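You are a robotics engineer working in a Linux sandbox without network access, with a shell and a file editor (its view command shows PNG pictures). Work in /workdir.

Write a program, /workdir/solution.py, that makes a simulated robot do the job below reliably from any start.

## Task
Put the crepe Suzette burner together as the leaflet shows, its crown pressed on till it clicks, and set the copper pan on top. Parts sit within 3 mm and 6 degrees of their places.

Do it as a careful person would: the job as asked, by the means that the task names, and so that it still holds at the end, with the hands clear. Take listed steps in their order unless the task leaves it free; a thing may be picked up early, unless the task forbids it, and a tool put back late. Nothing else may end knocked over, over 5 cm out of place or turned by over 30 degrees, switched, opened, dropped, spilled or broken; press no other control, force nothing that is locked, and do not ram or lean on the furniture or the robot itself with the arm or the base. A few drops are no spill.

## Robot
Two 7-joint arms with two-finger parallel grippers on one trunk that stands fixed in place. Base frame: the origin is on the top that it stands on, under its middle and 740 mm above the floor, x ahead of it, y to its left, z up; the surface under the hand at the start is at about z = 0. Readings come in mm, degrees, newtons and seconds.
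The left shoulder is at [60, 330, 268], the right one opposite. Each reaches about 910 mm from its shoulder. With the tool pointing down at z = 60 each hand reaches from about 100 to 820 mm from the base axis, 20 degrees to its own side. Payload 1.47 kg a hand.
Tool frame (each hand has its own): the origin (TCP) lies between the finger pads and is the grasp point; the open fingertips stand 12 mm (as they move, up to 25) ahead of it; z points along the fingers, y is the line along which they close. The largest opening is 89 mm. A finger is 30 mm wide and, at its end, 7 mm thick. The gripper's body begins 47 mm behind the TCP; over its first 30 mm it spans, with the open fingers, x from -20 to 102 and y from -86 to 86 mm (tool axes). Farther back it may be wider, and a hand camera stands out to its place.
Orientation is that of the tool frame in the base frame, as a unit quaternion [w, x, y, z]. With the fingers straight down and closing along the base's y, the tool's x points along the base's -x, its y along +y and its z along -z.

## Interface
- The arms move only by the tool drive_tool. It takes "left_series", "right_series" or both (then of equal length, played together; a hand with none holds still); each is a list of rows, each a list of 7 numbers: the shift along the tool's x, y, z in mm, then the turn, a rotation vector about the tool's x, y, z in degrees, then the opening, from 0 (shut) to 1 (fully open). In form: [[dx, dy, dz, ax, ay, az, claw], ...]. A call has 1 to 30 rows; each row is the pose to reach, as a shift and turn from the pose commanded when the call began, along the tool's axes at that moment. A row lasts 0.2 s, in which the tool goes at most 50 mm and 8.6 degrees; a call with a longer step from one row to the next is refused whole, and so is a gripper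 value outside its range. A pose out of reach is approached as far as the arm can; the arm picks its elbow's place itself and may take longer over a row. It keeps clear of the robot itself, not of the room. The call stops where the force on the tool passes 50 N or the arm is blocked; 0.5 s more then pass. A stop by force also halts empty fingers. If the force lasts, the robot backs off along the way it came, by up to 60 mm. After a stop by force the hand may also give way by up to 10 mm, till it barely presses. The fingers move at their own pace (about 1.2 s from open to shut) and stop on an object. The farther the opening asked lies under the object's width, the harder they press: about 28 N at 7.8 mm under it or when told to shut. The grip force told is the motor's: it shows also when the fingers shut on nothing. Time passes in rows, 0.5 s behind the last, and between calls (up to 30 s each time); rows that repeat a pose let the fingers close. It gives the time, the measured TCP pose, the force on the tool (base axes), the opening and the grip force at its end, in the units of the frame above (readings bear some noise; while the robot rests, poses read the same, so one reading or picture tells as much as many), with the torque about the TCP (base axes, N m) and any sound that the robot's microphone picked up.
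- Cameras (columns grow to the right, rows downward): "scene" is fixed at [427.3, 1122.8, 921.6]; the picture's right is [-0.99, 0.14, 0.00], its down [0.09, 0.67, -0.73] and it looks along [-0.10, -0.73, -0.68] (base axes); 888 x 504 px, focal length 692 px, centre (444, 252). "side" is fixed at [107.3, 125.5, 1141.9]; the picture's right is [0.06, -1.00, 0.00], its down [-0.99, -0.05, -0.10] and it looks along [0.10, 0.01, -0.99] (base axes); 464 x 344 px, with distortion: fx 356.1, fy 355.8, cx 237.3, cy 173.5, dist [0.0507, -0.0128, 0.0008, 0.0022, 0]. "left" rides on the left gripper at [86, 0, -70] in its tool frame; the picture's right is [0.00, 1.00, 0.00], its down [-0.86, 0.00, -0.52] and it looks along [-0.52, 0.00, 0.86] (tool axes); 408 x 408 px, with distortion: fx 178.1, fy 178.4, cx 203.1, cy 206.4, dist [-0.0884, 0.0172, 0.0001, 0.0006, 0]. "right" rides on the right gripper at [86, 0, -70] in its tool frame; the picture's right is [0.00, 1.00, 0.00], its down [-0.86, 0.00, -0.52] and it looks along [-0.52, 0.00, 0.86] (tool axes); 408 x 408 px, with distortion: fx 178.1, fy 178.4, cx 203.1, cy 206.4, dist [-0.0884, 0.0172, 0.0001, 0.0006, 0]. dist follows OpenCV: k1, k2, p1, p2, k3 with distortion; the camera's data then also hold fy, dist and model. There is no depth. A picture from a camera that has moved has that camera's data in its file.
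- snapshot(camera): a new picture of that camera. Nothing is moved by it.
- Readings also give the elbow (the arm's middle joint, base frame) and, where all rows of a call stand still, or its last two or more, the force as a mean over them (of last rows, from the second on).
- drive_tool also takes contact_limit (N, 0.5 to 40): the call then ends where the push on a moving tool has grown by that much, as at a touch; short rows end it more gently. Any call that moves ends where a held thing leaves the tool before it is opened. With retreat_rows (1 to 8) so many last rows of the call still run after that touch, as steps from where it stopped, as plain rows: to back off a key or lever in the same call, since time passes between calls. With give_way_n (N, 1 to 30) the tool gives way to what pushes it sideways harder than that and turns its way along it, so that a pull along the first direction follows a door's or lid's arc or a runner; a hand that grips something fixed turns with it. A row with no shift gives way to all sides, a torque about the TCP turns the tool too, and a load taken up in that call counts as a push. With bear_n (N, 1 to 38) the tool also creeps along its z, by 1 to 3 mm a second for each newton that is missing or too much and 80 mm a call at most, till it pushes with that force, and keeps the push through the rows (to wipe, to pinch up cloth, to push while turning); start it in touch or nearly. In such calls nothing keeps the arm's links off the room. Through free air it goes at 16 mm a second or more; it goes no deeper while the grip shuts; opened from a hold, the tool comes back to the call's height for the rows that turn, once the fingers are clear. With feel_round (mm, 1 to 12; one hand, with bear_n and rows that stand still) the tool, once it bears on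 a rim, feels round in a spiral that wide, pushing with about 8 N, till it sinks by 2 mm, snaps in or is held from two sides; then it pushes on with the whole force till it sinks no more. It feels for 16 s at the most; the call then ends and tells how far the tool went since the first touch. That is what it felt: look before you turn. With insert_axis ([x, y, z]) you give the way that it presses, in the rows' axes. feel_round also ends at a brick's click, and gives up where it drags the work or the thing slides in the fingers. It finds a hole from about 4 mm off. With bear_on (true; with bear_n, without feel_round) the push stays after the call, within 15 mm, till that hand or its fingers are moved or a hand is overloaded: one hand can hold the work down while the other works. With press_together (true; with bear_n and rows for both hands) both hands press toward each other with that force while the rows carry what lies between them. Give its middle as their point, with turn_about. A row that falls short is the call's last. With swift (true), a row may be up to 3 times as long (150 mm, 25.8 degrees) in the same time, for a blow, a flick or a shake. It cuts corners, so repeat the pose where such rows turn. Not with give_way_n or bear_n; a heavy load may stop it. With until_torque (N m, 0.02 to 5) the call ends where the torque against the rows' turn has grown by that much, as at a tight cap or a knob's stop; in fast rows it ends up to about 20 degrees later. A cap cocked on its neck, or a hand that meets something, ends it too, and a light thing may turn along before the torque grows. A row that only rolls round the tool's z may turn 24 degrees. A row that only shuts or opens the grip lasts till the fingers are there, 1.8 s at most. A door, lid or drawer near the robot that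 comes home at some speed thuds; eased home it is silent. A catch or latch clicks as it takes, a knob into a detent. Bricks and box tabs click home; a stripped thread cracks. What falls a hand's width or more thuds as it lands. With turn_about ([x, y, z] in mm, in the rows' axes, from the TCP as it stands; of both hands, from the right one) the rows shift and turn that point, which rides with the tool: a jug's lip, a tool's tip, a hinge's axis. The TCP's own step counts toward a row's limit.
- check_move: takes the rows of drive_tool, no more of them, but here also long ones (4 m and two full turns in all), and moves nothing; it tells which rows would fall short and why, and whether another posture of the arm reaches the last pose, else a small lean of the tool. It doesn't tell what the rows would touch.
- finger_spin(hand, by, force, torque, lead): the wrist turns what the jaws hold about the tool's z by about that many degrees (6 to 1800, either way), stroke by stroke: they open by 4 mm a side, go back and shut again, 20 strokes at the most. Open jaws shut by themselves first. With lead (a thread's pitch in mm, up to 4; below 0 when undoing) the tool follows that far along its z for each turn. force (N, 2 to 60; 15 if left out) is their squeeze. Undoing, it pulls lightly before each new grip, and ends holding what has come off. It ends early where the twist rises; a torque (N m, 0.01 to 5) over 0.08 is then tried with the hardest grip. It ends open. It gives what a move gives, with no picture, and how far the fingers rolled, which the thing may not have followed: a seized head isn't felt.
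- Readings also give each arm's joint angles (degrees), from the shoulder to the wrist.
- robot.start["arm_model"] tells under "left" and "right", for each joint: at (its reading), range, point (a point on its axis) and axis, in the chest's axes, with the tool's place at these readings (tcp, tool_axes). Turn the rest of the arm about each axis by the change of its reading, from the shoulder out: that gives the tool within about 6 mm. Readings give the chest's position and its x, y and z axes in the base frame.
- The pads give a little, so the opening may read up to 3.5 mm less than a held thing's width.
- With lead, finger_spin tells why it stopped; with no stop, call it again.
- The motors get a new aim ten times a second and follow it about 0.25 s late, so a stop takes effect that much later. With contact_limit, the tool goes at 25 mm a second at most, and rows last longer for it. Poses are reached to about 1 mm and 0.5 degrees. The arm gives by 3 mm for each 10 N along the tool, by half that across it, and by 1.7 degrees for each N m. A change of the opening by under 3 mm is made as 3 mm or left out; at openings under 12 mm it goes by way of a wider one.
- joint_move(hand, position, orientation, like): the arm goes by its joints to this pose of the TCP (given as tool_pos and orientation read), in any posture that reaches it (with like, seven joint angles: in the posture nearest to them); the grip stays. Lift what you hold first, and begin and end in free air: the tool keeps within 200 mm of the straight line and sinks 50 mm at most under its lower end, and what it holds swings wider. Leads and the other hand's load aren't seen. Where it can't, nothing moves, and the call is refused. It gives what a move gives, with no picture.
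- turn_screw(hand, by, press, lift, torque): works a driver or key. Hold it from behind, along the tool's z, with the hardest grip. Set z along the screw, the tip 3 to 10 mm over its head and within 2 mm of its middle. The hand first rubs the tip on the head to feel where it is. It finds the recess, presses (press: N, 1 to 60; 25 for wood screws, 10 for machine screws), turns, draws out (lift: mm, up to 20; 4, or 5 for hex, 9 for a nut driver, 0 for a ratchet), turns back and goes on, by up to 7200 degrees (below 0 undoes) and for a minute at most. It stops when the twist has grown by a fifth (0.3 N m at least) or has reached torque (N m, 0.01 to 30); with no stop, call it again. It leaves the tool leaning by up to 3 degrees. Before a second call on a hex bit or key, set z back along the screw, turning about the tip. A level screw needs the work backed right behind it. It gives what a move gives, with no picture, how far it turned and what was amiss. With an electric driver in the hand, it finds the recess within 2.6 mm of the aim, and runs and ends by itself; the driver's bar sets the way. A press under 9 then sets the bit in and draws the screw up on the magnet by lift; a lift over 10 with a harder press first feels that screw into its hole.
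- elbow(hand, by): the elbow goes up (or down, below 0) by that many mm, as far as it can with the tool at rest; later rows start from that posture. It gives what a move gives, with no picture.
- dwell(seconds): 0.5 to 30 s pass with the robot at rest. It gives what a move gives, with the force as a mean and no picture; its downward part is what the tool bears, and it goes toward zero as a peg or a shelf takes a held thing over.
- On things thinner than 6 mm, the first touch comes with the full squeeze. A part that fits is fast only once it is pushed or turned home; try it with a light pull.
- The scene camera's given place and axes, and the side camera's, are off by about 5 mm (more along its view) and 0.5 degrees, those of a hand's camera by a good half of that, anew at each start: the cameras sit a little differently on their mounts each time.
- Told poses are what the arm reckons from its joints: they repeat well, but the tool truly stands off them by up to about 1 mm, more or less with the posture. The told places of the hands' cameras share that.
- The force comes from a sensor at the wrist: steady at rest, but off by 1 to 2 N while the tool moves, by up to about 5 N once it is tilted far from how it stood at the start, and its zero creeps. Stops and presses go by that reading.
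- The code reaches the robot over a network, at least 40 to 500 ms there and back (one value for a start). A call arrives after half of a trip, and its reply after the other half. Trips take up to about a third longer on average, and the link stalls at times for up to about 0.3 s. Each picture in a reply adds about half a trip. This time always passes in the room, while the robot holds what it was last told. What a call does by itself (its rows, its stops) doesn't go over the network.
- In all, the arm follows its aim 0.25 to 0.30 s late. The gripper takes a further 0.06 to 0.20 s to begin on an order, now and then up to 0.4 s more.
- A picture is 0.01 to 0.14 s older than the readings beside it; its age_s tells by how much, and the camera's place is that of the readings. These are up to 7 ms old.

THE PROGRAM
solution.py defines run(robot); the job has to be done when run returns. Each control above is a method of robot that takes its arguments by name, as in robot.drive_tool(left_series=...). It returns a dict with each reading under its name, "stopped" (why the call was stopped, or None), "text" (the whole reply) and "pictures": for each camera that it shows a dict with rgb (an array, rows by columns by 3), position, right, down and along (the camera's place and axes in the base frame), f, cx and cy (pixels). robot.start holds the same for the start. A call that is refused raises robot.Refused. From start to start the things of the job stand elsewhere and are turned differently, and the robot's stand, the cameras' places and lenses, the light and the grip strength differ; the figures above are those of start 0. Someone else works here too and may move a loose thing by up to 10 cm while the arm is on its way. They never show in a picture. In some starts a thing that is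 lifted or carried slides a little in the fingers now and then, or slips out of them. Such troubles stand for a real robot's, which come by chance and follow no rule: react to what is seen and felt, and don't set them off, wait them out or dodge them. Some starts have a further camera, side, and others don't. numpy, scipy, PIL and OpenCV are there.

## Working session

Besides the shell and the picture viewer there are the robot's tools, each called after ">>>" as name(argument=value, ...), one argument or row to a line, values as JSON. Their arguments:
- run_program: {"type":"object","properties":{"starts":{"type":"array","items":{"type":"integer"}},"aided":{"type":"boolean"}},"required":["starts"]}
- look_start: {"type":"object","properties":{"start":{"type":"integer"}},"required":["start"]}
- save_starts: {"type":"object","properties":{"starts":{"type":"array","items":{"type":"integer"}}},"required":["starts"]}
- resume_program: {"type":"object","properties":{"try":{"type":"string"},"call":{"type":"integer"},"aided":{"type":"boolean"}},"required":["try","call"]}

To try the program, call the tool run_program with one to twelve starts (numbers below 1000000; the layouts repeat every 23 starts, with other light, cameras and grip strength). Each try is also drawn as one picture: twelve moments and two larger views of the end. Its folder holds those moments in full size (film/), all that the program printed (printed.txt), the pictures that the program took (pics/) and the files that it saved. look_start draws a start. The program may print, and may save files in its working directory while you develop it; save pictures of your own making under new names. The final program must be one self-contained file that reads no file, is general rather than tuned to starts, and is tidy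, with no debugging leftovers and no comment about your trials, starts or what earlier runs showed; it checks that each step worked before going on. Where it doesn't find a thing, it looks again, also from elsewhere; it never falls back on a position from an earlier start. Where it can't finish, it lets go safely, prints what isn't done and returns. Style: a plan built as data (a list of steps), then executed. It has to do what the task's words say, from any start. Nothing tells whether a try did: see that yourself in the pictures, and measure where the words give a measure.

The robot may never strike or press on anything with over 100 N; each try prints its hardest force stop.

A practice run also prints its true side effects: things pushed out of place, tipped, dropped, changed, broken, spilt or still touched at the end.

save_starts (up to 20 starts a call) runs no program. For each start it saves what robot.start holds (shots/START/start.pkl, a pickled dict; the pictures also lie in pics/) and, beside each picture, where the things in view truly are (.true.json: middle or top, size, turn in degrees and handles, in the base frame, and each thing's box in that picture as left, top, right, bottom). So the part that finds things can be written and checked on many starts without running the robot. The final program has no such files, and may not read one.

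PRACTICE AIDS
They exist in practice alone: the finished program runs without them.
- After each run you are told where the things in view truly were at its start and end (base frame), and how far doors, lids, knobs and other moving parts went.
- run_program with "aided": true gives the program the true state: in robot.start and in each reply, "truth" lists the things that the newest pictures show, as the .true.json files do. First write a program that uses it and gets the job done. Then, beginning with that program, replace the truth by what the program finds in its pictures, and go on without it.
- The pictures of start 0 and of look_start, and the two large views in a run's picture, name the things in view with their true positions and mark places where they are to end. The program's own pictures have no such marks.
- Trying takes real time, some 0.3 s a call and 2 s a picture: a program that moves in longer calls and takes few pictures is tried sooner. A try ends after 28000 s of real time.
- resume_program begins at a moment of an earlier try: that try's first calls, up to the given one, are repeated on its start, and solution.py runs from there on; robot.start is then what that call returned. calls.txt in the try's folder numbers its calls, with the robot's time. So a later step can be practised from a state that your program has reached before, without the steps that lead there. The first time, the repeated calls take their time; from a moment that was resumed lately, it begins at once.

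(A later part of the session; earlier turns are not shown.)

```bash
cd /workdir; cat > show_truth.py <<'E'
import json,glob,sys,pickle
def truth(s):
    T={}
    for f in sorted(glob.glob(f'shots/{s}/pics/*.true.json')):
        for t in json.load(open(f))['things']:
            k=(t['name'],tuple(t['centre']))
            T[k]=t
    return list(T.values())
if __name__=='__main__':
  for s in range(25):
    st=pickle.load(open(f'shots/{s}/start.pkl','rb'))
    print('---',s,list(st['pictures']),st['left_tool_pos'],st['right_tool_pos'],st['chest position'],st['pictures']['scene']['position'])
    for t in sorted(truth(s),key=lambda t:t['name']):
        print('   ',t['name'],t['centre'],t['size'],t['yaw'],t['tilt'])
E
python3 show_truth.py
```

```text
--- 0 ['scene', 'right', 'left', 'side'] [370.3, 384.6, 307.0] [390.8, 29.0, 302.7] [0.2, -0.0, 267.9] [ 427.3 1122.8  921.6]
    burner base [194.0, 187.0, 36.0] [170.0, 170.0, 72.0] 8.0 0
    burner crown [390.0, 322.0, 7.0] [58.0, 58.0, 14.0] -42.0 0
    copper pan [480.0, -332.0, 22.0] [290.0, 180.0, 43.0] -15.0 0
    copper wind guard [138.0, -127.0, 42.0] [120.0, 120.0, 84.0] 14.0 0
    flame regulator [446.0, 162.0, 8.0] [50.0, 145.0, 15.0] -18.0 0
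    fuel cup [195.0, 392.0, 18.0] [50.0, 50.0, 36.0] -125.0 0
    leaflet [665.0, 36.0, 133.0] [420.0, 193.0, 265.0] -90.0 0
    pan support [323.0, 493.0, 29.0] [64.0, 8.0, 49.0] -92.0 0
    pan support [368.0, 492.0, 29.0] [64.0, 8.0, 49.0] -92.0 0
    pan support [413.0, 490.0, 29.0] [64.0, 8.0, 49.0] -92.0 0
    slotted block [368.0, 490.0, 8.0] [60.0, 130.0, 16.0] -92.0 0
    wick block [484.0, 403.0, 27.0] [42.0, 42.0, 54.0] 21.0 0
--- 1 ['scene', 'right', 'left', 'side'] [385.8, -66.9, 313.0] [437.4, -468.4, 268.0] [-0.0, 0.1, 268.1] [547.  374.8 929.5]
    burner base [5.0, -162.0, 36.0] [170.0, 170.0, 72.0] -77.0 0
    burner crown [154.0, 212.0, 7.0] [58.0, 58.0, 14.0] 148.0 0
    can of fruit [607.0, -670.0, 58.0] [85.0, 85.0, 115.0] -96.0 0
    copper pan [376.0, -622.0, 22.0] [290.0, 180.0, 43.0] -128.0 0
    copper wind guard [244.0, -264.0, 42.0] [120.0, 120.0, 84.0] -74.0 0
    flame regulator [316.0, -120.0, 8.0] [50.0, 145.0, 15.0] -88.0 0
    fuel cup [136.0, 92.0, 18.0] [50.0, 50.0, 36.0] 125.0 0
    leaflet [572.0, -154.0, 133.0] [420.0, 193.0, 265.0] -90.0 0
    pan support [246.0, 141.0, 29.0] [64.0, 8.0, 49.0] -126.0 0
    pan support [283.0, 115.0, 29.0] [64.0, 8.0, 49.0] -126.0 0
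    pan support [319.0, 88.0, 29.0] [64.0, 8.0, 49.0] -126.0 0
    slotted block [281.0, 113.0, 8.0] [60.0, 130.0, 16.0] -126.0 0
    wick block [29.0, 226.0, 27.0] [42.0, 42.0, 54.0] 169.0 0
--- 2 ['scene', 'right', 'left', 'side'] [198.8, 705.7, 353.1] [387.8, 54.9, 340.2] [0.0, -0.1, 268.1] [-170.6  911.9  718.9]
    burner base [425.0, 213.0, 36.0] [170.0, 170.0, 72.0] -13.0 0
    burner crown [429.0, 557.0, 7.0] [58.0, 58.0, 14.0] -174.0 0
    copper pan [494.0, -253.0, 22.0] [290.0, 180.0, 43.0] -68.0 0
    copper wind guard [178.0, -4.0, 42.0] [120.0, 120.0, 84.0] -109.0 0
    flame regulator [193.0, 348.0, 8.0] [50.0, 145.0, 15.0] 19.0 0
    fuel cup [40.0, 453.0, 18.0] [50.0, 50.0, 36.0] 40.0 0
    leaflet [643.0, 171.0, 133.0] [420.0, 193.0, 265.0] -91.0 0
    pan support [380.0, 414.0, 29.0] [64.0, 8.0, 49.0] -63.0 0
    pan support [420.0, 434.0, 29.0] [64.0, 8.0, 49.0] -63.0 0
    pan support [460.0, 455.0, 29.0] [64.0, 8.0, 49.0] -63.0 0
    wick block [261.0, 478.0, 27.0] [42.0, 42.0, 54.0] -125.0 0
--- 3 ['scene', 'right', 'left', 'side'] [68.8, 730.4, 266.1] [462.4, -0.2, 308.5] [-0.2, -0.0, 268.1] [ 71.5 957.9 858.5]
    burner base [254.0, 267.0, 36.0] [170.0, 170.0, 72.0] -163.0 0
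    burner crown [143.0, 485.0, 7.0] [58.0, 58.0, 14.0] 177.0 0
    copper pan [499.0, -277.0, 22.0] [290.0, 180.0, 43.0] -87.0 0
    copper wind guard [315.0, 61.0, 42.0] [120.0, 120.0, 84.0] -1.0 0
    flame regulator [480.0, 327.0, 8.0] [50.0, 145.0, 15.0] 150.0 0
    fuel cup [459.0, 190.0, 18.0] [50.0, 50.0, 36.0] 117.0 0
    leaflet [661.0, 150.0, 133.0] [420.0, 193.0, 265.0] -90.0 0
    pan support [291.0, 442.0, 29.0] [64.0, 8.0, 49.0] -102.0 0
    pan support [335.0, 433.0, 29.0] [64.0, 8.0, 49.0] -102.0 0
    pan support [379.0, 423.0, 29.0] [64.0, 8.0, 49.0] -102.0 0
    wick block [302.0, 613.0, 27.0] [42.0, 42.0, 54.0] 63.0 0
--- 4 ['scene', 'right', 'left', 'side'] [462.2, -19.1, 277.2] [284.5, -440.4, 321.2] [-0.1, -0.0, 267.9] [ 576.9 -665.7  961.1]
    bag of sugar [707.0, 270.0, 69.0] [91.0, 64.0, 138.0] -100.0 0
    burner base [237.0, -324.0, 36.0] [170.0, 170.0, 72.0] -96.0 0
    burner crown [322.0, 264.0, 7.0] [58.0, 58.0, 14.0] 56.0 0
    copper pan [360.0, -571.0, 22.0] [290.0, 180.0, 43.0] 178.0 0
    copper wind guard [425.0, -198.0, 42.0] [120.0, 120.0, 84.0] -72.0 0
    flame regulator [179.0, -100.0, 8.0] [50.0, 145.0, 15.0] -94.0 0
    fuel cup [286.0, 92.0, 18.0] [50.0, 50.0, 36.0] 116.0 0
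    leaflet [675.0, -313.0, 133.0] [420.0, 193.0, 265.0] -90.0 0
    pan support [419.0, -14.0, 29.0] [64.0, 8.0, 49.0] -103.0 0
    pan support [463.0, -24.0, 29.0] [64.0, 8.0, 49.0] -103.0 0
    pan support [507.0, -34.0, 29.0] [64.0, 8.0, 49.0] -103.0 0
    slotted block [463.0, -26.0, 8.0] [60.0, 130.0, 16.0] -103.0 0
    wick block [172.0, 9.0, 27.0] [42.0, 42.0, 54.0] 44.0 0
--- 5 ['scene', 'right', 'left', 'side'] [462.9, -8.2, 289.2] [406.2, -495.3, 278.0] [0.0, -0.1, 268.1] [  196.5 -1034.    879.4]
    bag of sugar [657.0, 320.0, 69.0] [91.0, 64.0, 138.0] -100.0 0
    burner base [245.0, -195.0, 36.0] [170.0, 170.0, 72.0] -90.0 0
    burner crown [172.0, -28.0, 7.0] [58.0, 58.0, 14.0] -176.0 0
    can of fruit [657.0, -720.0, 58.0] [85.0, 85.0, 115.0] -96.0 0
    copper pan [199.0, -640.0, 22.0] [290.0, 180.0, 43.0] 148.0 0
    copper wind guard [236.0, -383.0, 42.0] [120.0, 120.0, 84.0] 86.0 0
    flame regulator [353.0, -3.0, 8.0] [50.0, 145.0, 15.0] 113.0 0
    fuel cup [32.0, -124.0, 18.0] [50.0, 50.0, 36.0] 78.0 0
    leaflet [567.0, -326.0, 133.0] [420.0, 193.0, 265.0] -100.0 0
    pan support [241.0, 124.0, 29.0] [64.0, 8.0, 49.0] -59.0 0
    pan support [279.0, 147.0, 29.0] [64.0, 8.0, 49.0] -59.0 0
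    pan support [318.0, 170.0, 29.0] [64.0, 8.0, 49.0] -59.0 0
    slotted block [280.0, 145.0, 8.0] [60.0, 130.0, 16.0] -59.0 0
    wick block [312.0, 257.0, 27.0] [42.0, 42.0, 54.0] 145.0 0
--- 6 ['scene', 'right', 'left', 'side'] [402.3, 228.4, 271.0] [386.2, -63.4, 309.1] [-0.0, 0.1, 267.9] [1003.6 -534.7  673.2]
    burner base [401.0, -54.0, 36.0] [170.0, 170.0, 72.0] 85.0 0
    burner crown [36.0, -209.0, 7.0] [58.0, 58.0, 14.0] -106.0 0
    copper pan [714.0, 11.0, 22.0] [290.0, 180.0, 43.0] -101.0 0
    copper wind guard [510.0, 167.0, 42.0] [120.0, 120.0, 84.0] 88.0 0
    flame regulator [356.0, 148.0, 8.0] [50.0, 145.0, 15.0] 102.0 0
    fuel cup [110.0, 71.0, 18.0] [50.0, 50.0, 36.0] -102.0 0
    leaflet [394.0, 359.0, 133.0] [420.0, 193.0, 265.0] 4.0 0
    pan support [28.0, 155.0, 29.0] [64.0, 8.0, 49.0] -35.0 0
    pan support [54.0, 192.0, 29.0] [64.0, 8.0, 49.0] -35.0 0
    pan support [80.0, 229.0, 29.0] [64.0, 8.0, 49.0] -35.0 0
    slotted block [55.0, 191.0, 8.0] [60.0, 130.0, 16.0] -35.0 0
    wick block [229.0, 90.0, 27.0] [42.0, 42.0, 54.0] 136.0 0
--- 7 ['scene', 'right', 'left', 'side'] [68.6, 731.1, 283.1] [388.6, 50.4, 345.6] [-0.1, 0.3, 267.9] [639.  864.9 923.1]
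    burner base [379.0, 211.0, 36.0] [170.0, 170.0, 72.0] -24.0 0
    burner crown [521.0, 587.0, 7.0] [58.0, 58.0, 14.0] -161.0 0
    copper pan [435.0, -229.0, 22.0] [290.0, 180.0, 43.0] 22.0 0
    copper wind guard [540.0, 6.0, 42.0] [120.0, 120.0, 84.0] 174.0 0
    flame regulator [92.0, 467.0, 8.0] [50.0, 145.0, 15.0] -151.0 0
    fuel cup [199.0, 616.0, 18.0] [50.0, 50.0, 36.0] 147.0 0
    leaflet [639.0, 312.0, 133.0] [420.0, 193.0, 265.0] -87.0 0
    pan support [316.0, 548.0, 29.0] [64.0, 8.0, 49.0] -114.0 0
    pan support [357.0, 530.0, 29.0] [64.0, 8.0, 49.0] -114.0 0
    pan support [398.0, 512.0, 29.0] [64.0, 8.0, 49.0] -114.0 0
    slotted block [356.0, 528.0, 8.0] [60.0, 130.0, 16.0] -114.0 0
    wick block [376.0, 633.0, 27.0] [42.0, 42.0, 54.0] -50.0 0
--- 8 ['scene', 'right', 'left', 'side'] [520.2, 30.1, 329.3] [486.5, -445.3, 326.8] [-0.1, 0.1, 267.9] [ 472.2 -965.1  777.3]
    burner base [205.0, -108.0, 36.0] [170.0, 170.0, 72.0] 35.0 0
    burner crown [175.0, 109.0, 7.0] [58.0, 58.0, 14.0] -131.0 0
    can of fruit [657.0, -670.0, 58.0] [85.0, 85.0, 115.0] -96.0 0
    copper pan [195.0, -559.0, 22.0] [290.0, 180.0, 43.0] -163.0 0
    copper wind guard [210.0, -325.0, 42.0] [120.0, 120.0, 84.0] 100.0 0
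    flame regulator [429.0, -143.0, 8.0] [50.0, 145.0, 15.0] -2.0 0
    fuel cup [0.0, 189.0, 18.0] [50.0, 50.0, 36.0] 12.0 0
    leaflet [608.0, -210.0, 133.0] [420.0, 193.0, 265.0] -91.0 0
    pan support [313.0, 172.0, 29.0] [64.0, 8.0, 49.0] -118.0 0
    pan support [353.0, 151.0, 29.0] [64.0, 8.0, 49.0] -118.0 0
    pan support [393.0, 130.0, 29.0] [64.0, 8.0, 49.0] -118.0 0
    slotted block [352.0, 149.0, 8.0] [60.0, 130.0, 16.0] -118.0 0
    wick block [391.0, 310.0, 27.0] [42.0, 42.0, 54.0] 110.0 0
--- 9 ['scene', 'right', 'left', 'side'] [388.8, -50.5, 331.3] [386.2, -489.1, 353.3] [0.2, -0.0, 268.0] [451.7 510.8 808.8]
    burner base [403.0, -289.0, 36.0] [170.0, 170.0, 72.0] 8.0 0
    burner crown [28.0, 208.0, 7.0] [58.0, 58.0, 14.0] -130.0 0
    can of fruit [657.0, -620.0, 58.0] [85.0, 85.0, 115.0] -96.0 0
    copper pan [204.0, -546.0, 22.0] [290.0, 180.0, 43.0] -154.0 0
    copper wind guard [85.0, -178.0, 42.0] [120.0, 120.0, 84.0] -167.0 0
    flame regulator [340.0, 5.0, 8.0] [50.0, 145.0, 15.0] -87.0 0
    fuel cup [203.0, 265.0, 18.0] [50.0, 50.0, 36.0] 114.0 0
    leaflet [623.0, -94.0, 133.0] [420.0, 193.0, 265.0] -91.0 0
    pan support [290.0, 178.0, 29.0] [64.0, 8.0, 49.0] -84.0 0
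    pan support [335.0, 183.0, 29.0] [64.0, 8.0, 49.0] -84.0 0
    pan support [380.0, 188.0, 29.0] [64.0, 8.0, 49.0] -84.0 0
    slotted block [335.0, 181.0, 8.0] [60.0, 130.0, 16.0] -84.0 0
    wick block [163.0, 84.0, 27.0] [42.0, 42.0, 54.0] 23.0 0
--- 10 ['scene', 'right', 'left', 'side'] [383.2, 372.0, 302.6] [462.6, 14.3, 347.1] [0.2, 0.1, 267.9] [199.  952.2 815.9]
    burner base [404.0, 157.0, 36.0] [170.0, 170.0, 72.0] -54.0 0
    burner crown [250.0, 492.0, 7.0] [58.0, 58.0, 14.0] 33.0 0
    copper pan [358.0, -331.0, 22.0] [290.0, 180.0, 43.0] -75.0 0
    copper wind guard [179.0, -31.0, 42.0] [120.0, 120.0, 84.0] -146.0 0
    flame regulator [491.0, 439.0, 8.0] [50.0, 145.0, 15.0] -160.0 0
    fuel cup [232.0, 235.0, 18.0] [50.0, 50.0, 36.0] 68.0 0
    leaflet [674.0, 159.0, 133.0] [420.0, 193.0, 265.0] -89.0 0
    pan support [278.0, 384.0, 29.0] [64.0, 8.0, 49.0] -85.0 0
    pan support [323.0, 388.0, 29.0] [64.0, 8.0, 49.0] -85.0 0
    pan support [367.0, 392.0, 29.0] [64.0, 8.0, 49.0] -85.0 0
    slotted block [323.0, 386.0, 8.0] [60.0, 130.0, 16.0] -85.0 0
    wick block [403.0, 645.0, 27.0] [42.0, 42.0, 54.0] -116.0 0
--- 11 ['scene', 'right', 'left', 'side'] [395.2, 380.9, 276.4] [388.4, -46.6, 294.0] [-0.1, -0.0, 267.8] [ 271.4 -857.1  676.9]
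    bag of sugar [657.0, 620.0, 69.0] [91.0, 64.0, 138.0] -100.0 0
    burner base [364.0, 155.0, 36.0] [170.0, 170.0, 72.0] 93.0 0
    burner crown [364.0, 424.0, 7.0] [58.0, 58.0, 14.0] 37.0 0
    copper pan [326.0, -387.0, 22.0] [290.0, 180.0, 43.0] -177.0 0
    copper wind guard [180.0, -46.0, 42.0] [120.0, 120.0, 84.0] -112.0 0
    flame regulator [207.0, 239.0, 8.0] [50.0, 145.0, 15.0] 179.0 0
    fuel cup [122.0, 134.0, 18.0] [50.0, 50.0, 36.0] -29.0 0
    leaflet [602.0, 19.0, 133.0] [420.0, 193.0, 265.0] -87.0 0
    pan support [349.0, 325.0, 29.0] [64.0, 8.0, 49.0] -90.0 0
    pan support [394.0, 325.0, 29.0] [64.0, 8.0, 49.0] -90.0 0
    pan support [439.0, 325.0, 29.0] [64.0, 8.0, 49.0] -90.0 0
    slotted block [394.0, 323.0, 8.0] [60.0, 130.0, 16.0] -90.0 0
    wick block [163.0, 482.0, 27.0] [42.0, 42.0, 54.0] -89.0 0
--- 12 ['scene', 'right', 'left', 'side'] [68.7, 730.5, 350.9] [389.8, 37.3, 286.2] [-0.0, -0.0, 267.9] [ 30.5 847.7 974.2]
    burner base [240.0, 191.0, 36.0] [170.0, 170.0, 72.0] 100.0 0
    burner crown [364.0, 717.0, 7.0] [58.0, 58.0, 14.0] 114.0 0
    copper pan [333.0, -249.0, 22.0] [290.0, 180.0, 43.0] 16.0 0
    copper wind guard [422.0, 93.0, 42.0] [120.0, 120.0, 84.0] -82.0 0
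    flame regulator [236.0, 412.0, 8.0] [50.0, 145.0, 15.0] -19.0 0
    fuel cup [381.0, 251.0, 18.0] [50.0, 50.0, 36.0] -173.0 0
    leaflet [656.0, 246.0, 133.0] [420.0, 193.0, 265.0] -93.0 0
    pan support [412.0, 528.0, 29.0] [64.0, 8.0, 49.0] -123.0 0
    pan support [450.0, 504.0, 29.0] [64.0, 8.0, 49.0] -123.0 0
    pan support [488.0, 480.0, 29.0] [64.0, 8.0, 49.0] -123.0 0
    wick block [208.0, 554.0, 27.0] [42.0, 42.0, 54.0] -78.0 0
--- 13 ['scene', 'right', 'left', 'side'] [458.9, -57.1, 222.4] [422.1, -482.4, 297.0] [-0.1, -0.0, 268.0] [-542.2   89.4  751.9]
    burner base [263.0, -211.0, 36.0] [170.0, 170.0, 72.0] -176.0 0
    burner crown [174.0, 288.0, 7.0] [58.0, 58.0, 14.0] 6.0 0
    copper pan [622.0, -350.0, 22.0] [290.0, 180.0, 43.0] -32.0 0
    copper wind guard [487.0, -135.0, 42.0] [120.0, 120.0, 84.0] -141.0 0
    flame regulator [343.0, 27.0, 8.0] [50.0, 145.0, 15.0] -3.0 0
    fuel cup [-22.0, -180.0, 18.0] [50.0, 50.0, 36.0] 42.0 0
    leaflet [572.0, 100.0, 133.0] [420.0, 193.0, 265.0] -46.0 0
    pan support [75.0, 118.0, 29.0] [64.0, 8.0, 49.0] -39.0 0
    pan support [104.0, 153.0, 29.0] [64.0, 8.0, 49.0] -39.0 0
    pan support [132.0, 188.0, 29.0] [64.0, 8.0, 49.0] -39.0 0
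    wick block [61.0, -117.0, 27.0] [42.0, 42.0, 54.0] -118.0 0
--- 14 ['scene', 'right', 'left', 'side'] [359.1, 291.8, 329.7] [566.6, -56.2, 262.4] [-0.1, -0.0, 268.1] [-660.  1052.6 1287.7]
    burner base [166.0, 57.0, 36.0] [170.0, 170.0, 72.0] 95.0 0
    burner crown [411.0, 179.0, 7.0] [58.0, 58.0, 14.0] 117.0 0
    can of fruit [657.0, -420.0, 58.0] [85.0, 85.0, 115.0] -96.0 0
    copper pan [415.0, -330.0, 22.0] [290.0, 180.0, 43.0] -89.0 0
    copper wind guard [184.0, -175.0, 42.0] [120.0, 120.0, 84.0] -146.0 0
    flame regulator [286.0, 284.0, 8.0] [50.0, 145.0, 15.0] 113.0 0
    fuel cup [184.0, 534.0, 18.0] [50.0, 50.0, 36.0] -131.0 0
    leaflet [621.0, 115.0, 133.0] [420.0, 193.0, 265.0] -88.0 0
    pan support [238.0, 415.0, 29.0] [64.0, 8.0, 49.0] -79.0 0
    pan support [282.0, 423.0, 29.0] [64.0, 8.0, 49.0] -79.0 0
    pan support [326.0, 432.0, 29.0] [64.0, 8.0, 49.0] -79.0 0
    slotted block [282.0, 421.0, 8.0] [60.0, 130.0, 16.0] -79.0 0
    wick block [441.0, 298.0, 27.0] [42.0, 42.0, 54.0] 12.0 0
--- 15 ['scene', 'right', 'left', 'side'] [462.9, -6.9, 301.9] [416.2, -487.1, 295.6] [0.0, -0.0, 268.2] [-324.5  306.4  887.5]
    bag of sugar [607.0, 270.0, 69.0] [91.0, 64.0, 138.0] -100.0 0
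    burner base [261.0, -226.0, 36.0] [170.0, 170.0, 72.0] 172.0 0
    burner crown [460.0, 131.0, 7.0] [58.0, 58.0, 14.0] 88.0 0
    can of fruit [607.0, -770.0, 58.0] [85.0, 85.0, 115.0] -96.0 0
    copper pan [384.0, -673.0, 22.0] [290.0, 180.0, 43.0] -5.0 0
    copper wind guard [236.0, -463.0, 42.0] [120.0, 120.0, 84.0] -97.0 0
    flame regulator [226.0, -57.0, 8.0] [50.0, 145.0, 15.0] -109.0 0
    fuel cup [232.0, 148.0, 18.0] [50.0, 50.0, 36.0] 177.0 0
    leaflet [561.0, -285.0, 133.0] [420.0, 193.0, 265.0] -92.0 0
    pan support [123.0, 62.0, 29.0] [64.0, 8.0, 49.0] -88.0 0
    pan support [168.0, 63.0, 29.0] [64.0, 8.0, 49.0] -88.0 0
    pan support [213.0, 65.0, 29.0] [64.0, 8.0, 49.0] -88.0 0
    slotted block [168.0, 61.0, 8.0] [60.0, 130.0, 16.0] -88.0 0
    wick block [16.0, 100.0, 27.0] [42.0, 42.0, 54.0] -7.0 0
--- 16 ['scene', 'right', 'left', 'side'] [381.0, 409.4, 323.7] [462.6, -3.5, 269.4] [0.1, 0.1, 268.0] [ 69.4 874.6 824.2]
    burner base [293.0, 173.0, 36.0] [170.0, 170.0, 72.0] -75.0 0
    burner crown [479.0, 219.0, 7.0] [58.0, 58.0, 14.0] -20.0 0
    copper pan [431.0, -292.0, 22.0] [290.0, 180.0, 43.0] -88.0 0
    copper wind guard [218.0, -62.0, 42.0] [120.0, 120.0, 84.0] -179.0 0
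    flame regulator [299.0, 577.0, 8.0] [50.0, 145.0, 15.0] -62.0 0
    fuel cup [357.0, 342.0, 18.0] [50.0, 50.0, 36.0] 142.0 0
    leaflet [674.0, 151.0, 133.0] [420.0, 193.0, 265.0] -91.0 0
    pan support [318.0, 435.0, 29.0] [64.0, 8.0, 49.0] -86.0 0
    pan support [363.0, 438.0, 29.0] [64.0, 8.0, 49.0] -86.0 0
    pan support [408.0, 441.0, 29.0] [64.0, 8.0, 49.0] -86.0 0
    slotted block [364.0, 436.0, 8.0] [60.0, 130.0, 16.0] -86.0 0
    wick block [184.0, 342.0, 27.0] [42.0, 42.0, 54.0] 155.0 0
--- 17 ['scene', 'right', 'left', 'side'] [347.4, 538.9, 334.2] [462.1, 28.2, 286.0] [0.1, 0.1, 267.9] [  4.1 908.6 758.9]
    burner base [375.0, 144.0, 36.0] [170.0, 170.0, 72.0] -11.0 0
    burner crown [224.0, 457.0, 7.0] [58.0, 58.0, 14.0] 32.0 0
    copper pan [403.0, -290.0, 22.0] [290.0, 180.0, 43.0] -79.0 0
    copper wind guard [186.0, 56.0, 42.0] [120.0, 120.0, 84.0] -100.0 0
    flame regulator [392.0, 302.0, 8.0] [50.0, 145.0, 15.0] 98.0 0
    fuel cup [196.0, 268.0, 18.0] [50.0, 50.0, 36.0] 87.0 0
    leaflet [658.0, 163.0, 133.0] [420.0, 193.0, 265.0] -90.0 0
    pan support [369.0, 506.0, 29.0] [64.0, 8.0, 49.0] -121.0 0
    pan support [407.0, 483.0, 29.0] [64.0, 8.0, 49.0] -121.0 0
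    pan support [445.0, 459.0, 29.0] [64.0, 8.0, 49.0] -121.0 0
    slotted block [406.0, 481.0, 8.0] [60.0, 130.0, 16.0] -121.0 0
    wick block [143.0, 559.0, 27.0] [42.0, 42.0, 54.0] 11.0 0
--- 18 ['scene', 'right', 'left', 'side'] [461.6, -39.9, 227.8] [346.4, -406.2, 337.0] [0.1, -0.1, 268.1] [  867.9 -1377.9   871.1]
    burner base [284.0, -241.0, 36.0] [170.0, 170.0, 72.0] -49.0 0
    burner crown [69.0, -103.0, 7.0] [58.0, 58.0, 14.0] -157.0 0
    copper pan [570.0, -602.0, 22.0] [290.0, 180.0, 43.0] -106.0 0
    copper wind guard [429.0, -397.0, 42.0] [120.0, 120.0, 84.0] -135.0 0
    flame regulator [332.0, -27.0, 8.0] [50.0, 145.0, 15.0] 73.0 0
    fuel cup [151.0, -155.0, 18.0] [50.0, 50.0, 36.0] 145.0 0
    leaflet [622.0, -34.0, 133.0] [420.0, 193.0, 265.0] -43.0 0
    pan support [128.0, -23.0, 29.0] [64.0, 8.0, 49.0] -40.0 0
    pan support [156.0, 12.0, 29.0] [64.0, 8.0, 49.0] -40.0 0
    pan support [185.0, 46.0, 29.0] [64.0, 8.0, 49.0] -40.0 0
    slotted block [158.0, 10.0, 8.0] [60.0, 130.0, 16.0] -40.0 0
    wick block [208.0, -80.0, 27.0] [42.0, 42.0, 54.0] -100.0 0
--- 19 ['scene', 'right', 'left', 'side'] [508.3, 355.7, 262.7] [497.2, -35.3, 263.3] [0.1, 0.1, 268.0] [  394.6 -1118.4   920.6]
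    bag of sugar [657.0, 620.0, 69.0] [91.0, 64.0, 138.0] -100.0 0
    burner base [177.0, 119.0, 36.0] [170.0, 170.0, 72.0] -168.0 0
    burner crown [114.0, 509.0, 7.0] [58.0, 58.0, 14.0] -100.0 0
    copper pan [313.0, -364.0, 22.0] [290.0, 180.0, 43.0] -163.0 0
    copper wind guard [187.0, -96.0, 42.0] [120.0, 120.0, 84.0] 66.0 0
    flame regulator [367.0, -23.0, 8.0] [50.0, 145.0, 15.0] -14.0 0
    fuel cup [574.0, 434.0, 18.0] [50.0, 50.0, 36.0] 92.0 0
    leaflet [621.0, 18.0, 133.0] [420.0, 193.0, 265.0] -92.0 0
    pan support [344.0, 292.0, 29.0] [64.0, 8.0, 49.0] -53.0 0
    pan support [380.0, 319.0, 29.0] [64.0, 8.0, 49.0] -53.0 0
    pan support [416.0, 346.0, 29.0] [64.0, 8.0, 49.0] -53.0 0
    slotted block [381.0, 317.0, 8.0] [60.0, 130.0, 16.0] -53.0 0
    wick block [252.0, 329.0, 27.0] [42.0, 42.0, 54.0] -27.0 0
--- 20 ['scene', 'right', 'left', 'side'] [368.0, 280.9, 316.3] [448.2, -115.4, 254.8] [-0.1, -0.1, 268.0] [ 350.2 -773.7  812.9]
    burner base [299.0, 108.0, 36.0] [170.0, 170.0, 72.0] -167.0 0
    burner crown [458.0, 399.0, 7.0] [58.0, 58.0, 14.0] -3.0 0
    copper pan [346.0, -337.0, 22.0] [290.0, 180.0, 43.0] 164.0 0
    copper wind guard [187.0, -94.0, 42.0] [120.0, 120.0, 84.0] -60.0 0
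    flame regulator [442.0, -90.0, 8.0] [50.0, 145.0, 15.0] -49.0 0
    fuel cup [182.0, 363.0, 18.0] [50.0, 50.0, 36.0] 1.0 0
    leaflet [667.0, 56.0, 133.0] [420.0, 193.0, 265.0] -90.0 0
    pan support [391.0, 266.0, 29.0] [64.0, 8.0, 49.0] -64.0 0
    pan support [432.0, 285.0, 29.0] [64.0, 8.0, 49.0] -64.0 0
    pan support [472.0, 305.0, 29.0] [64.0, 8.0, 49.0] -64.0 0
    slotted block [432.0, 284.0, 8.0] [60.0, 130.0, 16.0] -64.0 0
    wick block [136.0, 210.0, 27.0] [42.0, 42.0, 54.0] -16.0 0
--- 21 ['scene', 'right', 'left', 'side'] [159.5, 717.5, 326.0] [390.5, -35.6, 306.2] [0.0, -0.1, 268.1] [ 598.4  996.7 1227.6]
    burner base [235.0, 56.0, 36.0] [170.0, 170.0, 72.0] 172.0 0
    burner crown [329.0, 522.0, 7.0] [58.0, 58.0, 14.0] 97.0 0
    copper pan [401.0, -320.0, 22.0] [290.0, 180.0, 43.0] -11.0 0
    copper wind guard [166.0, -143.0, 42.0] [120.0, 120.0, 84.0] -89.0 0
    flame regulator [262.0, 263.0, 8.0] [50.0, 145.0, 15.0] 115.0 0
    fuel cup [157.0, 539.0, 18.0] [50.0, 50.0, 36.0] 51.0 0
    leaflet [510.0, 85.0, 133.0] [420.0, 193.0, 265.0] -91.0 0
    pan support [233.0, 421.0, 29.0] [64.0, 8.0, 49.0] -103.0 0
    pan support [277.0, 411.0, 29.0] [64.0, 8.0, 49.0] -103.0 0
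    pan support [321.0, 401.0, 29.0] [64.0, 8.0, 49.0] -103.0 0
    wick block [397.0, 394.0, 27.0] [42.0, 42.0, 54.0] -90.0 0
--- 22 ['scene', 'right', 'left', 'side'] [434.1, 269.3, 258.9] [433.2, -162.8, 257.9] [-0.1, -0.1, 267.9] [ 583.1 1428.5 1142.9]
    burner base [205.0, 101.0, 36.0] [170.0, 170.0, 72.0] -108.0 0
    burner crown [407.0, 445.0, 7.0] [58.0, 58.0, 14.0] 60.0 0
    copper pan [437.0, -369.0, 22.0] [290.0, 180.0, 43.0] -158.0 0
    copper wind guard [188.0, -102.0, 42.0] [120.0, 120.0, 84.0] -159.0 0
    flame regulator [420.0, -28.0, 8.0] [50.0, 145.0, 15.0] -98.0 0
    fuel cup [217.0, 500.0, 18.0] [50.0, 50.0, 36.0] 20.0 0
    leaflet [631.0, 124.0, 133.0] [420.0, 193.0, 265.0] -90.0 0
    pan support [357.0, 331.0, 29.0] [64.0, 8.0, 49.0] -88.0 0
    pan support [402.0, 333.0, 29.0] [64.0, 8.0, 49.0] -88.0 0
    pan support [447.0, 335.0, 29.0] [64.0, 8.0, 49.0] -88.0 0
    slotted block [402.0, 331.0, 8.0] [60.0, 130.0, 16.0] -88.0 0
    wick block [472.0, 192.0, 27.0] [42.0, 42.0, 54.0] -125.0 0
--- 23 ['scene', 'right', 'left', 'side'] [448.7, 484.7, 245.5] [462.9, 16.1, 328.5] [0.1, 0.0, 268.1] [ 312.  -818.5  654.1]
    bag of sugar [707.0, 670.0, 69.0] [91.0, 64.0, 138.0] -100.0 0
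    burner base [194.0, 187.0, 36.0] [170.0, 170.0, 72.0] 8.0 0
    burner crown [390.0, 322.0, 7.0] [58.0, 58.0, 14.0] -42.0 0
    copper pan [480.0, -332.0, 22.0] [290.0, 180.0, 43.0] -15.0 0
    copper wind guard [138.0, -127.0, 42.0] [120.0, 120.0, 84.0] 14.0 0
    flame regulator [446.0, 162.0, 8.0] [50.0, 145.0, 15.0] -18.0 0
    fuel cup [196.0, 392.0, 18.0] [50.0, 50.0, 36.0] -125.0 0
    leaflet [665.0, 36.0, 133.0] [420.0, 193.0, 265.0] -90.0 0
    pan support [323.0, 493.0, 29.0] [64.0, 8.0, 49.0] -92.0 0
    pan support [368.0, 491.0, 29.0] [64.0, 8.0, 49.0] -92.0 0
    pan support [413.0, 490.0, 29.0] [64.0, 8.0, 49.0] -92.0 0
    slotted block [368.0, 489.0, 8.0] [60.0, 130.0, 16.0] -92.0 0
    wick block [484.0, 403.0, 27.0] [42.0, 42.0, 54.0] 21.0 0
--- 24 ['scene', 'right', 'left', 'side'] [388.5, -47.2, 335.4] [380.4, -502.6, 352.4] [0.1, -0.0, 268.1] [ -74.1 -218.7 1225. ]
    burner base [5.0, -162.0, 36.0] [170.0, 170.0, 72.0] -77.0 0
    burner crown [154.0, 212.0, 7.0] [58.0, 58.0, 14.0] 148.0 0
    can of fruit [607.0, -670.0, 58.0] [85.0, 85.0, 115.0] -96.0 0
    copper pan [376.0, -622.0, 22.0] [290.0, 180.0, 43.0] -128.0 0
    copper wind guard [244.0, -264.0, 42.0] [120.0, 120.0, 84.0] -74.0 0
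    flame regulator [316.0, -120.0, 8.0] [50.0, 145.0, 15.0] -88.0 0
    fuel cup [136.0, 92.0, 18.0] [50.0, 50.0, 36.0] 125.0 0
    leaflet [572.0, -154.0, 133.0] [420.0, 193.0, 265.0] -90.0 0
    pan support [246.0, 141.0, 29.0] [64.0, 8.0, 49.0] -126.0 0
    pan support [283.0, 115.0, 29.0] [64.0, 8.0, 49.0] -126.0 0
    pan support [319.0, 88.0, 29.0] [64.0, 8.0, 49.0] -126.0 0
    slotted block [281.0, 113.0, 8.0] [60.0, 130.0, 16.0] -126.0 0
    wick block [29.0, 226.0, 27.0] [42.0, 42.0, 54.0] 169.0 0
```

```bash
cd /workdir; mkdir -p v; python3 -c "
import cv2,numpy as np
for k in range(2):
    ims=[cv2.resize(cv2.imread(f'shots/{s}/pics/000_scene.png'),(666,378),interpolation=cv2.INTER_AREA) for s in range(k*12,k*12+12)]
    cv2.imwrite(f'v/scenes{k}.png',np.vstack([np.hstack(ims[i*3:i*3+3]) for i in range(4)]))
"
```

```text
(no output)
```

View /workdir/v/scenes0.png

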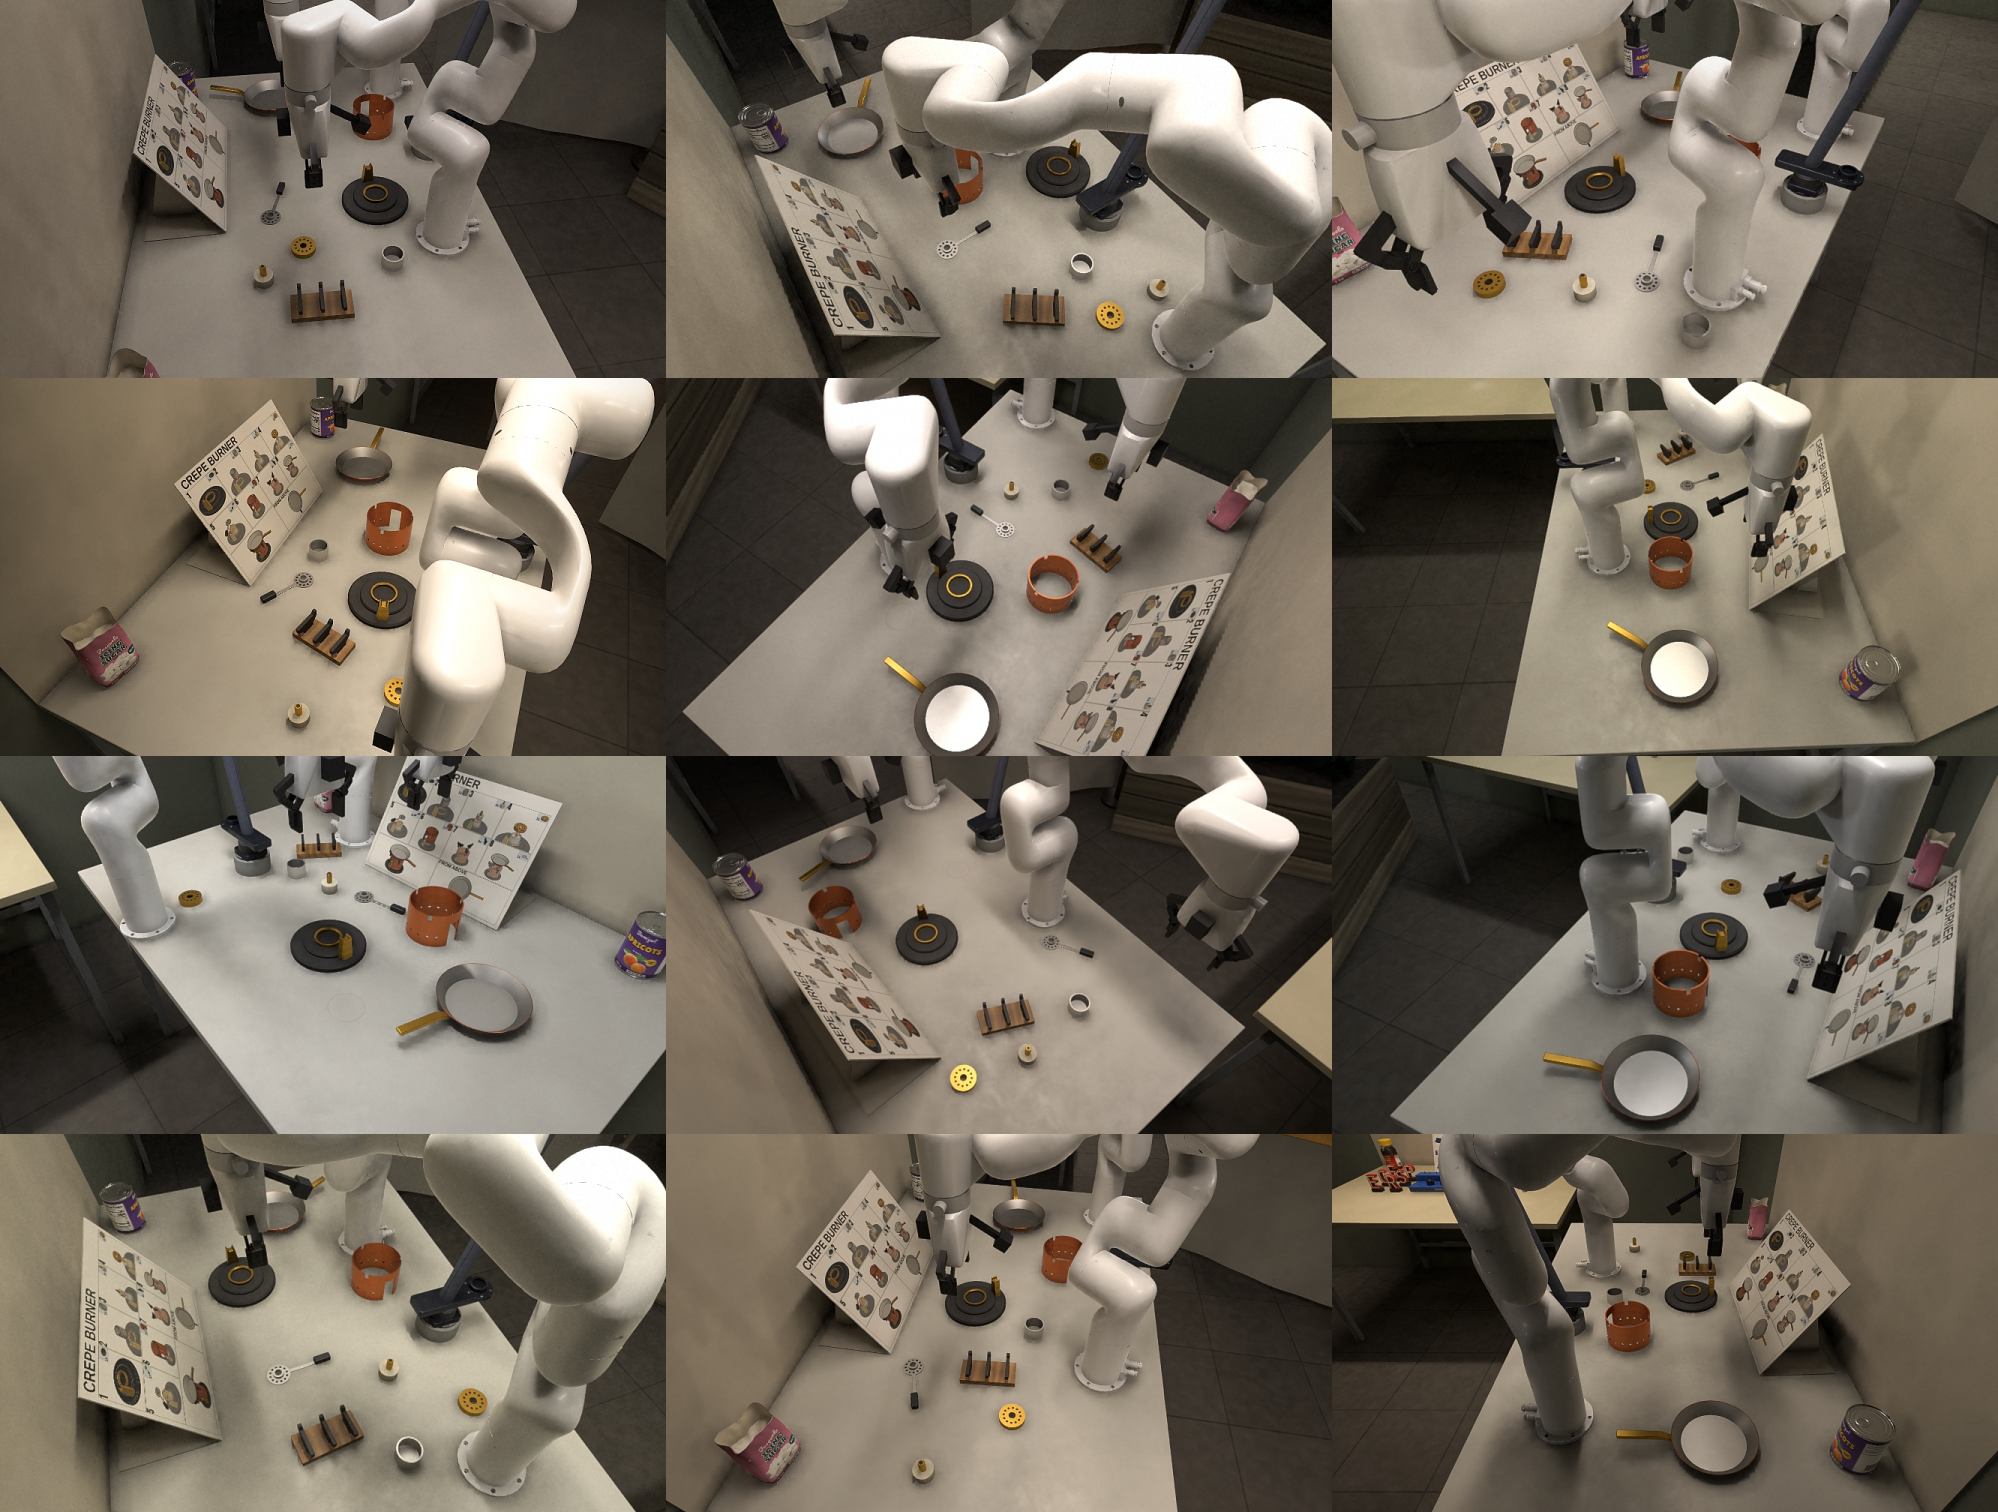

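```bash
cd /workdir; cat > devlib.py <<'E'
import numpy as np, cv2, pickle, math
from scipy.spatial.transform import Rotation as Rot
def qR(q): return Rot.from_quat([q[1],q[2],q[3],q[0]]).as_matrix()
def Rz(a): return Rot.from_euler('z',a,degrees=True).as_matrix()
def Ry(a): return Rot.from_euler('y',a,degrees=True).as_matrix()
def Rx(a): return Rot.from_euler('x',a,degrees=True).as_matrix()
DOWN=np.diag([-1.,1,-1])
class B:
    def __init__(s,robot):
        s.r=robot; s.last=robot.start
        s.cmd={h:(np.array(robot.start[h+'_tool_pos']),qR(robot.start[h+'_orientation'])) for h in('left','right')}
        s.claw={'left':1.,'right':1.}
        s.n=0; s.log=[]
    def pose(s,h): return np.array(s.last[h+'_tool_pos']),qR(s.last[h+'_orientation'])
    def move(s,h,p,R=None,claw=None,step=40,ang=8,hold=0,**kw):
        p0,R0=s.pose(h)
        R=R0 if R is None else R
        claw=s.claw[h] if claw is None else claw
        s.claw[h]=claw
        d=R0.T@(np.array(p,float)-p0); rv=np.degrees(Rot.from_matrix(R0.T@R).as_rotvec())
        n=max(1,int(math.ceil(max(np.linalg.norm(d)/step,np.linalg.norm(rv)/ang))))
        if n+hold>30:
            f=(29-hold)/n
            s.move(h,p0+R0@d*f,R0@Rot.from_rotvec(np.radians(rv*f)).as_matrix(),claw,step,ang,0,**kw)
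            if s.last['stopped']: return s.last
            return s.move(h,p,R,claw,step,ang,hold,**kw)
        rows=[[*map(float,d*i/n),*map(float,rv*i/n),claw] for i in range(1,n+1)]
        rows+=[rows[-1]]*hold
        s.last=s.r.drive_tool(**{h+'_series':rows},**kw)
        return s.last
    def snap(s,c,name):
        r=s.r.snapshot(camera=c)
        p=r['pictures'][c]
        pickle.dump(dict(p,reply={k:v for k,v in r.items() if k!='pictures'}),open(name+'.pkl','wb'))
        return p
E
cat > e1.py <<'E'
def run(robot):
    b=B(robot)
    print(robot.start.get('truth'))
    r=b.move('left',[300,500,330]); print(r['text'], list(r['pictures']))
    R=Ry(-35)@DOWN
    k=0
    for (x,z) in ((590,215),(545,150),(510,90)):
        for y in (170,80,-10,-100):
            b.move('right',[x-60,y,z+45],R)
            r=b.move('right',[x-20,y,z+15],R,hold=2)
            print(r['stopped'],r['right_tool_pos'])
            b.snap('right',f'leaf{k}'); k+=1
    print(r['text'])
E
cat devlib.py e1.py > solution.py
```

```text
(no output)
```

>>> run_program(
  starts=[0],
  aided=true,
)

```text
start 0: the program ran to its end; ended at 43 s after 37 calls; force stops 0; side effects: none; picture: runs/003_start0/film.png
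truly, at the start (base frame, mm): burner base middle [194.0, 187.0, 36.0], turned 8.0 degrees; fuel cup middle [195.0, 392.0, 18.0], turned -125.0 degrees; wick block middle [484.0, 403.0, 27.0], turned 21.0 degrees; flame regulator middle [446.0, 162.0, 8.0], turned -18.0 degrees; copper wind guard middle [138.0, -127.0, 42.0], turned 14.0 degrees; pan support middle [323.0, 493.0, 29.0], turned -92.0 degrees; pan support middle [368.0, 492.0, 29.0], turned -92.0 degrees; pan support middle [413.0, 490.0, 29.0], turned -92.0 degrees; copper pan middle [480.0, -332.0, 22.0], turned -15.0 degrees; burner crown middle [390.0, 322.0, 7.0], turned -42.0 degrees; slotted block middle [368.0, 490.0, 8.0], turned -92.0 degrees; leaflet middle [665.0, 36.0, 133.0], turned -90.0 degrees
truly, at the end (base frame, mm): burner base middle [194.0, 187.0, 36.0], turned 8.0 degrees; fuel cup middle [195.0, 392.0, 18.0], turned -125.0 degrees; wick block middle [484.0, 403.0, 27.0], turned 21.0 degrees; flame regulator middle [446.0, 162.0, 8.0], turned -18.0 degrees; copper wind guard middle [138.0, -127.0, 42.0], turned 14.0 degrees; pan support middle [323.0, 493.0, 29.0], turned -92.0 degrees; pan support middle [368.0, 492.0, 29.0], turned -92.0 degrees; pan support middle [413.0, 490.0, 29.0], turned -92.0 degrees; copper pan middle [480.0, -332.0, 22.0], turned -15.0 degrees; burner crown middle [390.0, 322.0, 7.0], turned -42.0 degrees; leaflet middle [665.0, 36.0, 133.0], turned -90.0 degrees; slotted block middle [368.0, 490.0, 8.0], turned -92.0 degrees; can of fruit middle [707.0, -370.0, 58.0], turned -96.0 degrees
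, 'yaw': -92.0, 'tilt': 0, 'foot_top_z': [4.0, 53.0]}, {'name': 'copper pan', 'centre': [480.0, -332.0, 22.0], 'size': [290.0, 180.0, 43.0], 'yaw': -15.0, 'tilt': 0, 'foot_top_z': [0.0, 43.0]}, {'name': 'burner crown', 'centre': [390.0, 322.0, 7.0], 'size': [58.0, 58.0, 14.0], 'yaw': -42.0, 'tilt': 0, 'foot_top_z': [0.0, 14.0]}, {'name': 'slotted block', 'centre': [368.0, 490.0, 8.0], 'size': [60.0, 130.0, 16.0], 'yaw': -92.0, 'tilt': 0, 'foot_top_z': [0.0, 16.0]}, {'name': 'leaflet', 'centre': [665.0, 36.0, 133.0], 'size': [420.0, 193.0, 265.0], 'yaw': -90.0, 'tilt': 0, 'foot_top_z': [0.0, 265.0]}]
time: 2.2
left_tool_pos: [300.4, 499.5, 330.0]
left_orientation: [0.0, 0.001, 1.0, 0.0]
left_force: [-0.3, 0.5, 0.3]
left_torque: [-0.09, -0.04, 0.0]
left_finger_gap: 88.8
left_grip_force: 0.0
left_joint angles: [-40.0, -36.2, 3.5, 132.1, 2.0, 84.1, 142.5]
left_elbow: [-37.8, 243.0, 535.1]
right_tool_pos: [390.8, 29.0, 302.6]
right_orientation: [0.0, 0.0, 1.0, 0.0]
right_force: [0.0, -0.1, 0.0]
right_torque: [0.01, -0.01, 0.01]
right_finger_gap: 88.8
right_grip_force: 0.0
right_joint angles: [-8.8, 3.1, 57.5, 102.7, -2.7, 75.7, -130.6]
right_elbow: [109.8, -292.9, 559.0]
left joints allow a turn about the tool's z of: [360.0, -120.0]
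chest position: [0.2, -0.0, 267.9]
chest axes: [[1.0, 0.0, 0.0], [0.0, 1.0, 0.0], [0.0, 0.0, 1.0]] []
None [570.7, 169.7, 230.5]
None [569.3, 79.4, 230.0]
None [569.8, -10.7, 230.3]
None [570.7, -100.8, 230.3]
None [525.0, 169.7, 165.8]
None [525.0, 79.9, 164.6]
None [525.6, -9.8, 164.9]
None [526.1, -99.8, 164.8]
None [489.9, 170.0, 105.2]
None [490.9, 79.5, 105.7]
None [489.7, -10.2, 105.1]
None [491.3, -100.8, 105.5]
time: 43.0
left_tool_pos: [300.6, 499.3, 330.0]
left_orientation: [0.0, 0.0, 1.0, 0.0]
left_force: [-0.6, 0.2, 0.0]
left_mean force: [-0.61, 0.17, 0.06]
left_torque: [-0.03, -0.09, 0.0]
left_finger_gap: 88.8
left_grip_force: 0.0
left_joint angles: [-40.1, -36.2, 3.5, 132.2, 2.1, 84.1, 142.5]
left_elbow: [-37.8, 243.0, 535.1]
right_tool_pos: [491.3, -100.8, 105.5]
right_orientation: [0.303, -0.001, 0.953, 0.0]
right_force: [0.0, -0.1, -0.1]
right_mean force: [0.36, 0.07, -0.39]
right_torque: [0.01, -0.01, 0.01]
right_finger_gap: 88.8
right_grip_force: 0.0
right_joint angles: [-13.0, 7.7, 41.1, 139.2, -84.2, 20.0, -75.7]
right_elbow: [144.0, -313.9, 553.0]
right joints allow a turn about the tool's z of: [250.0, -100.0]
chest position: [0.2, -0.0, 267.9]
chest axes: [[1.0, 0.0, 0.0], [0.0, 1.0, 0.0], [0.0, 0.0, 1.0]]
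```

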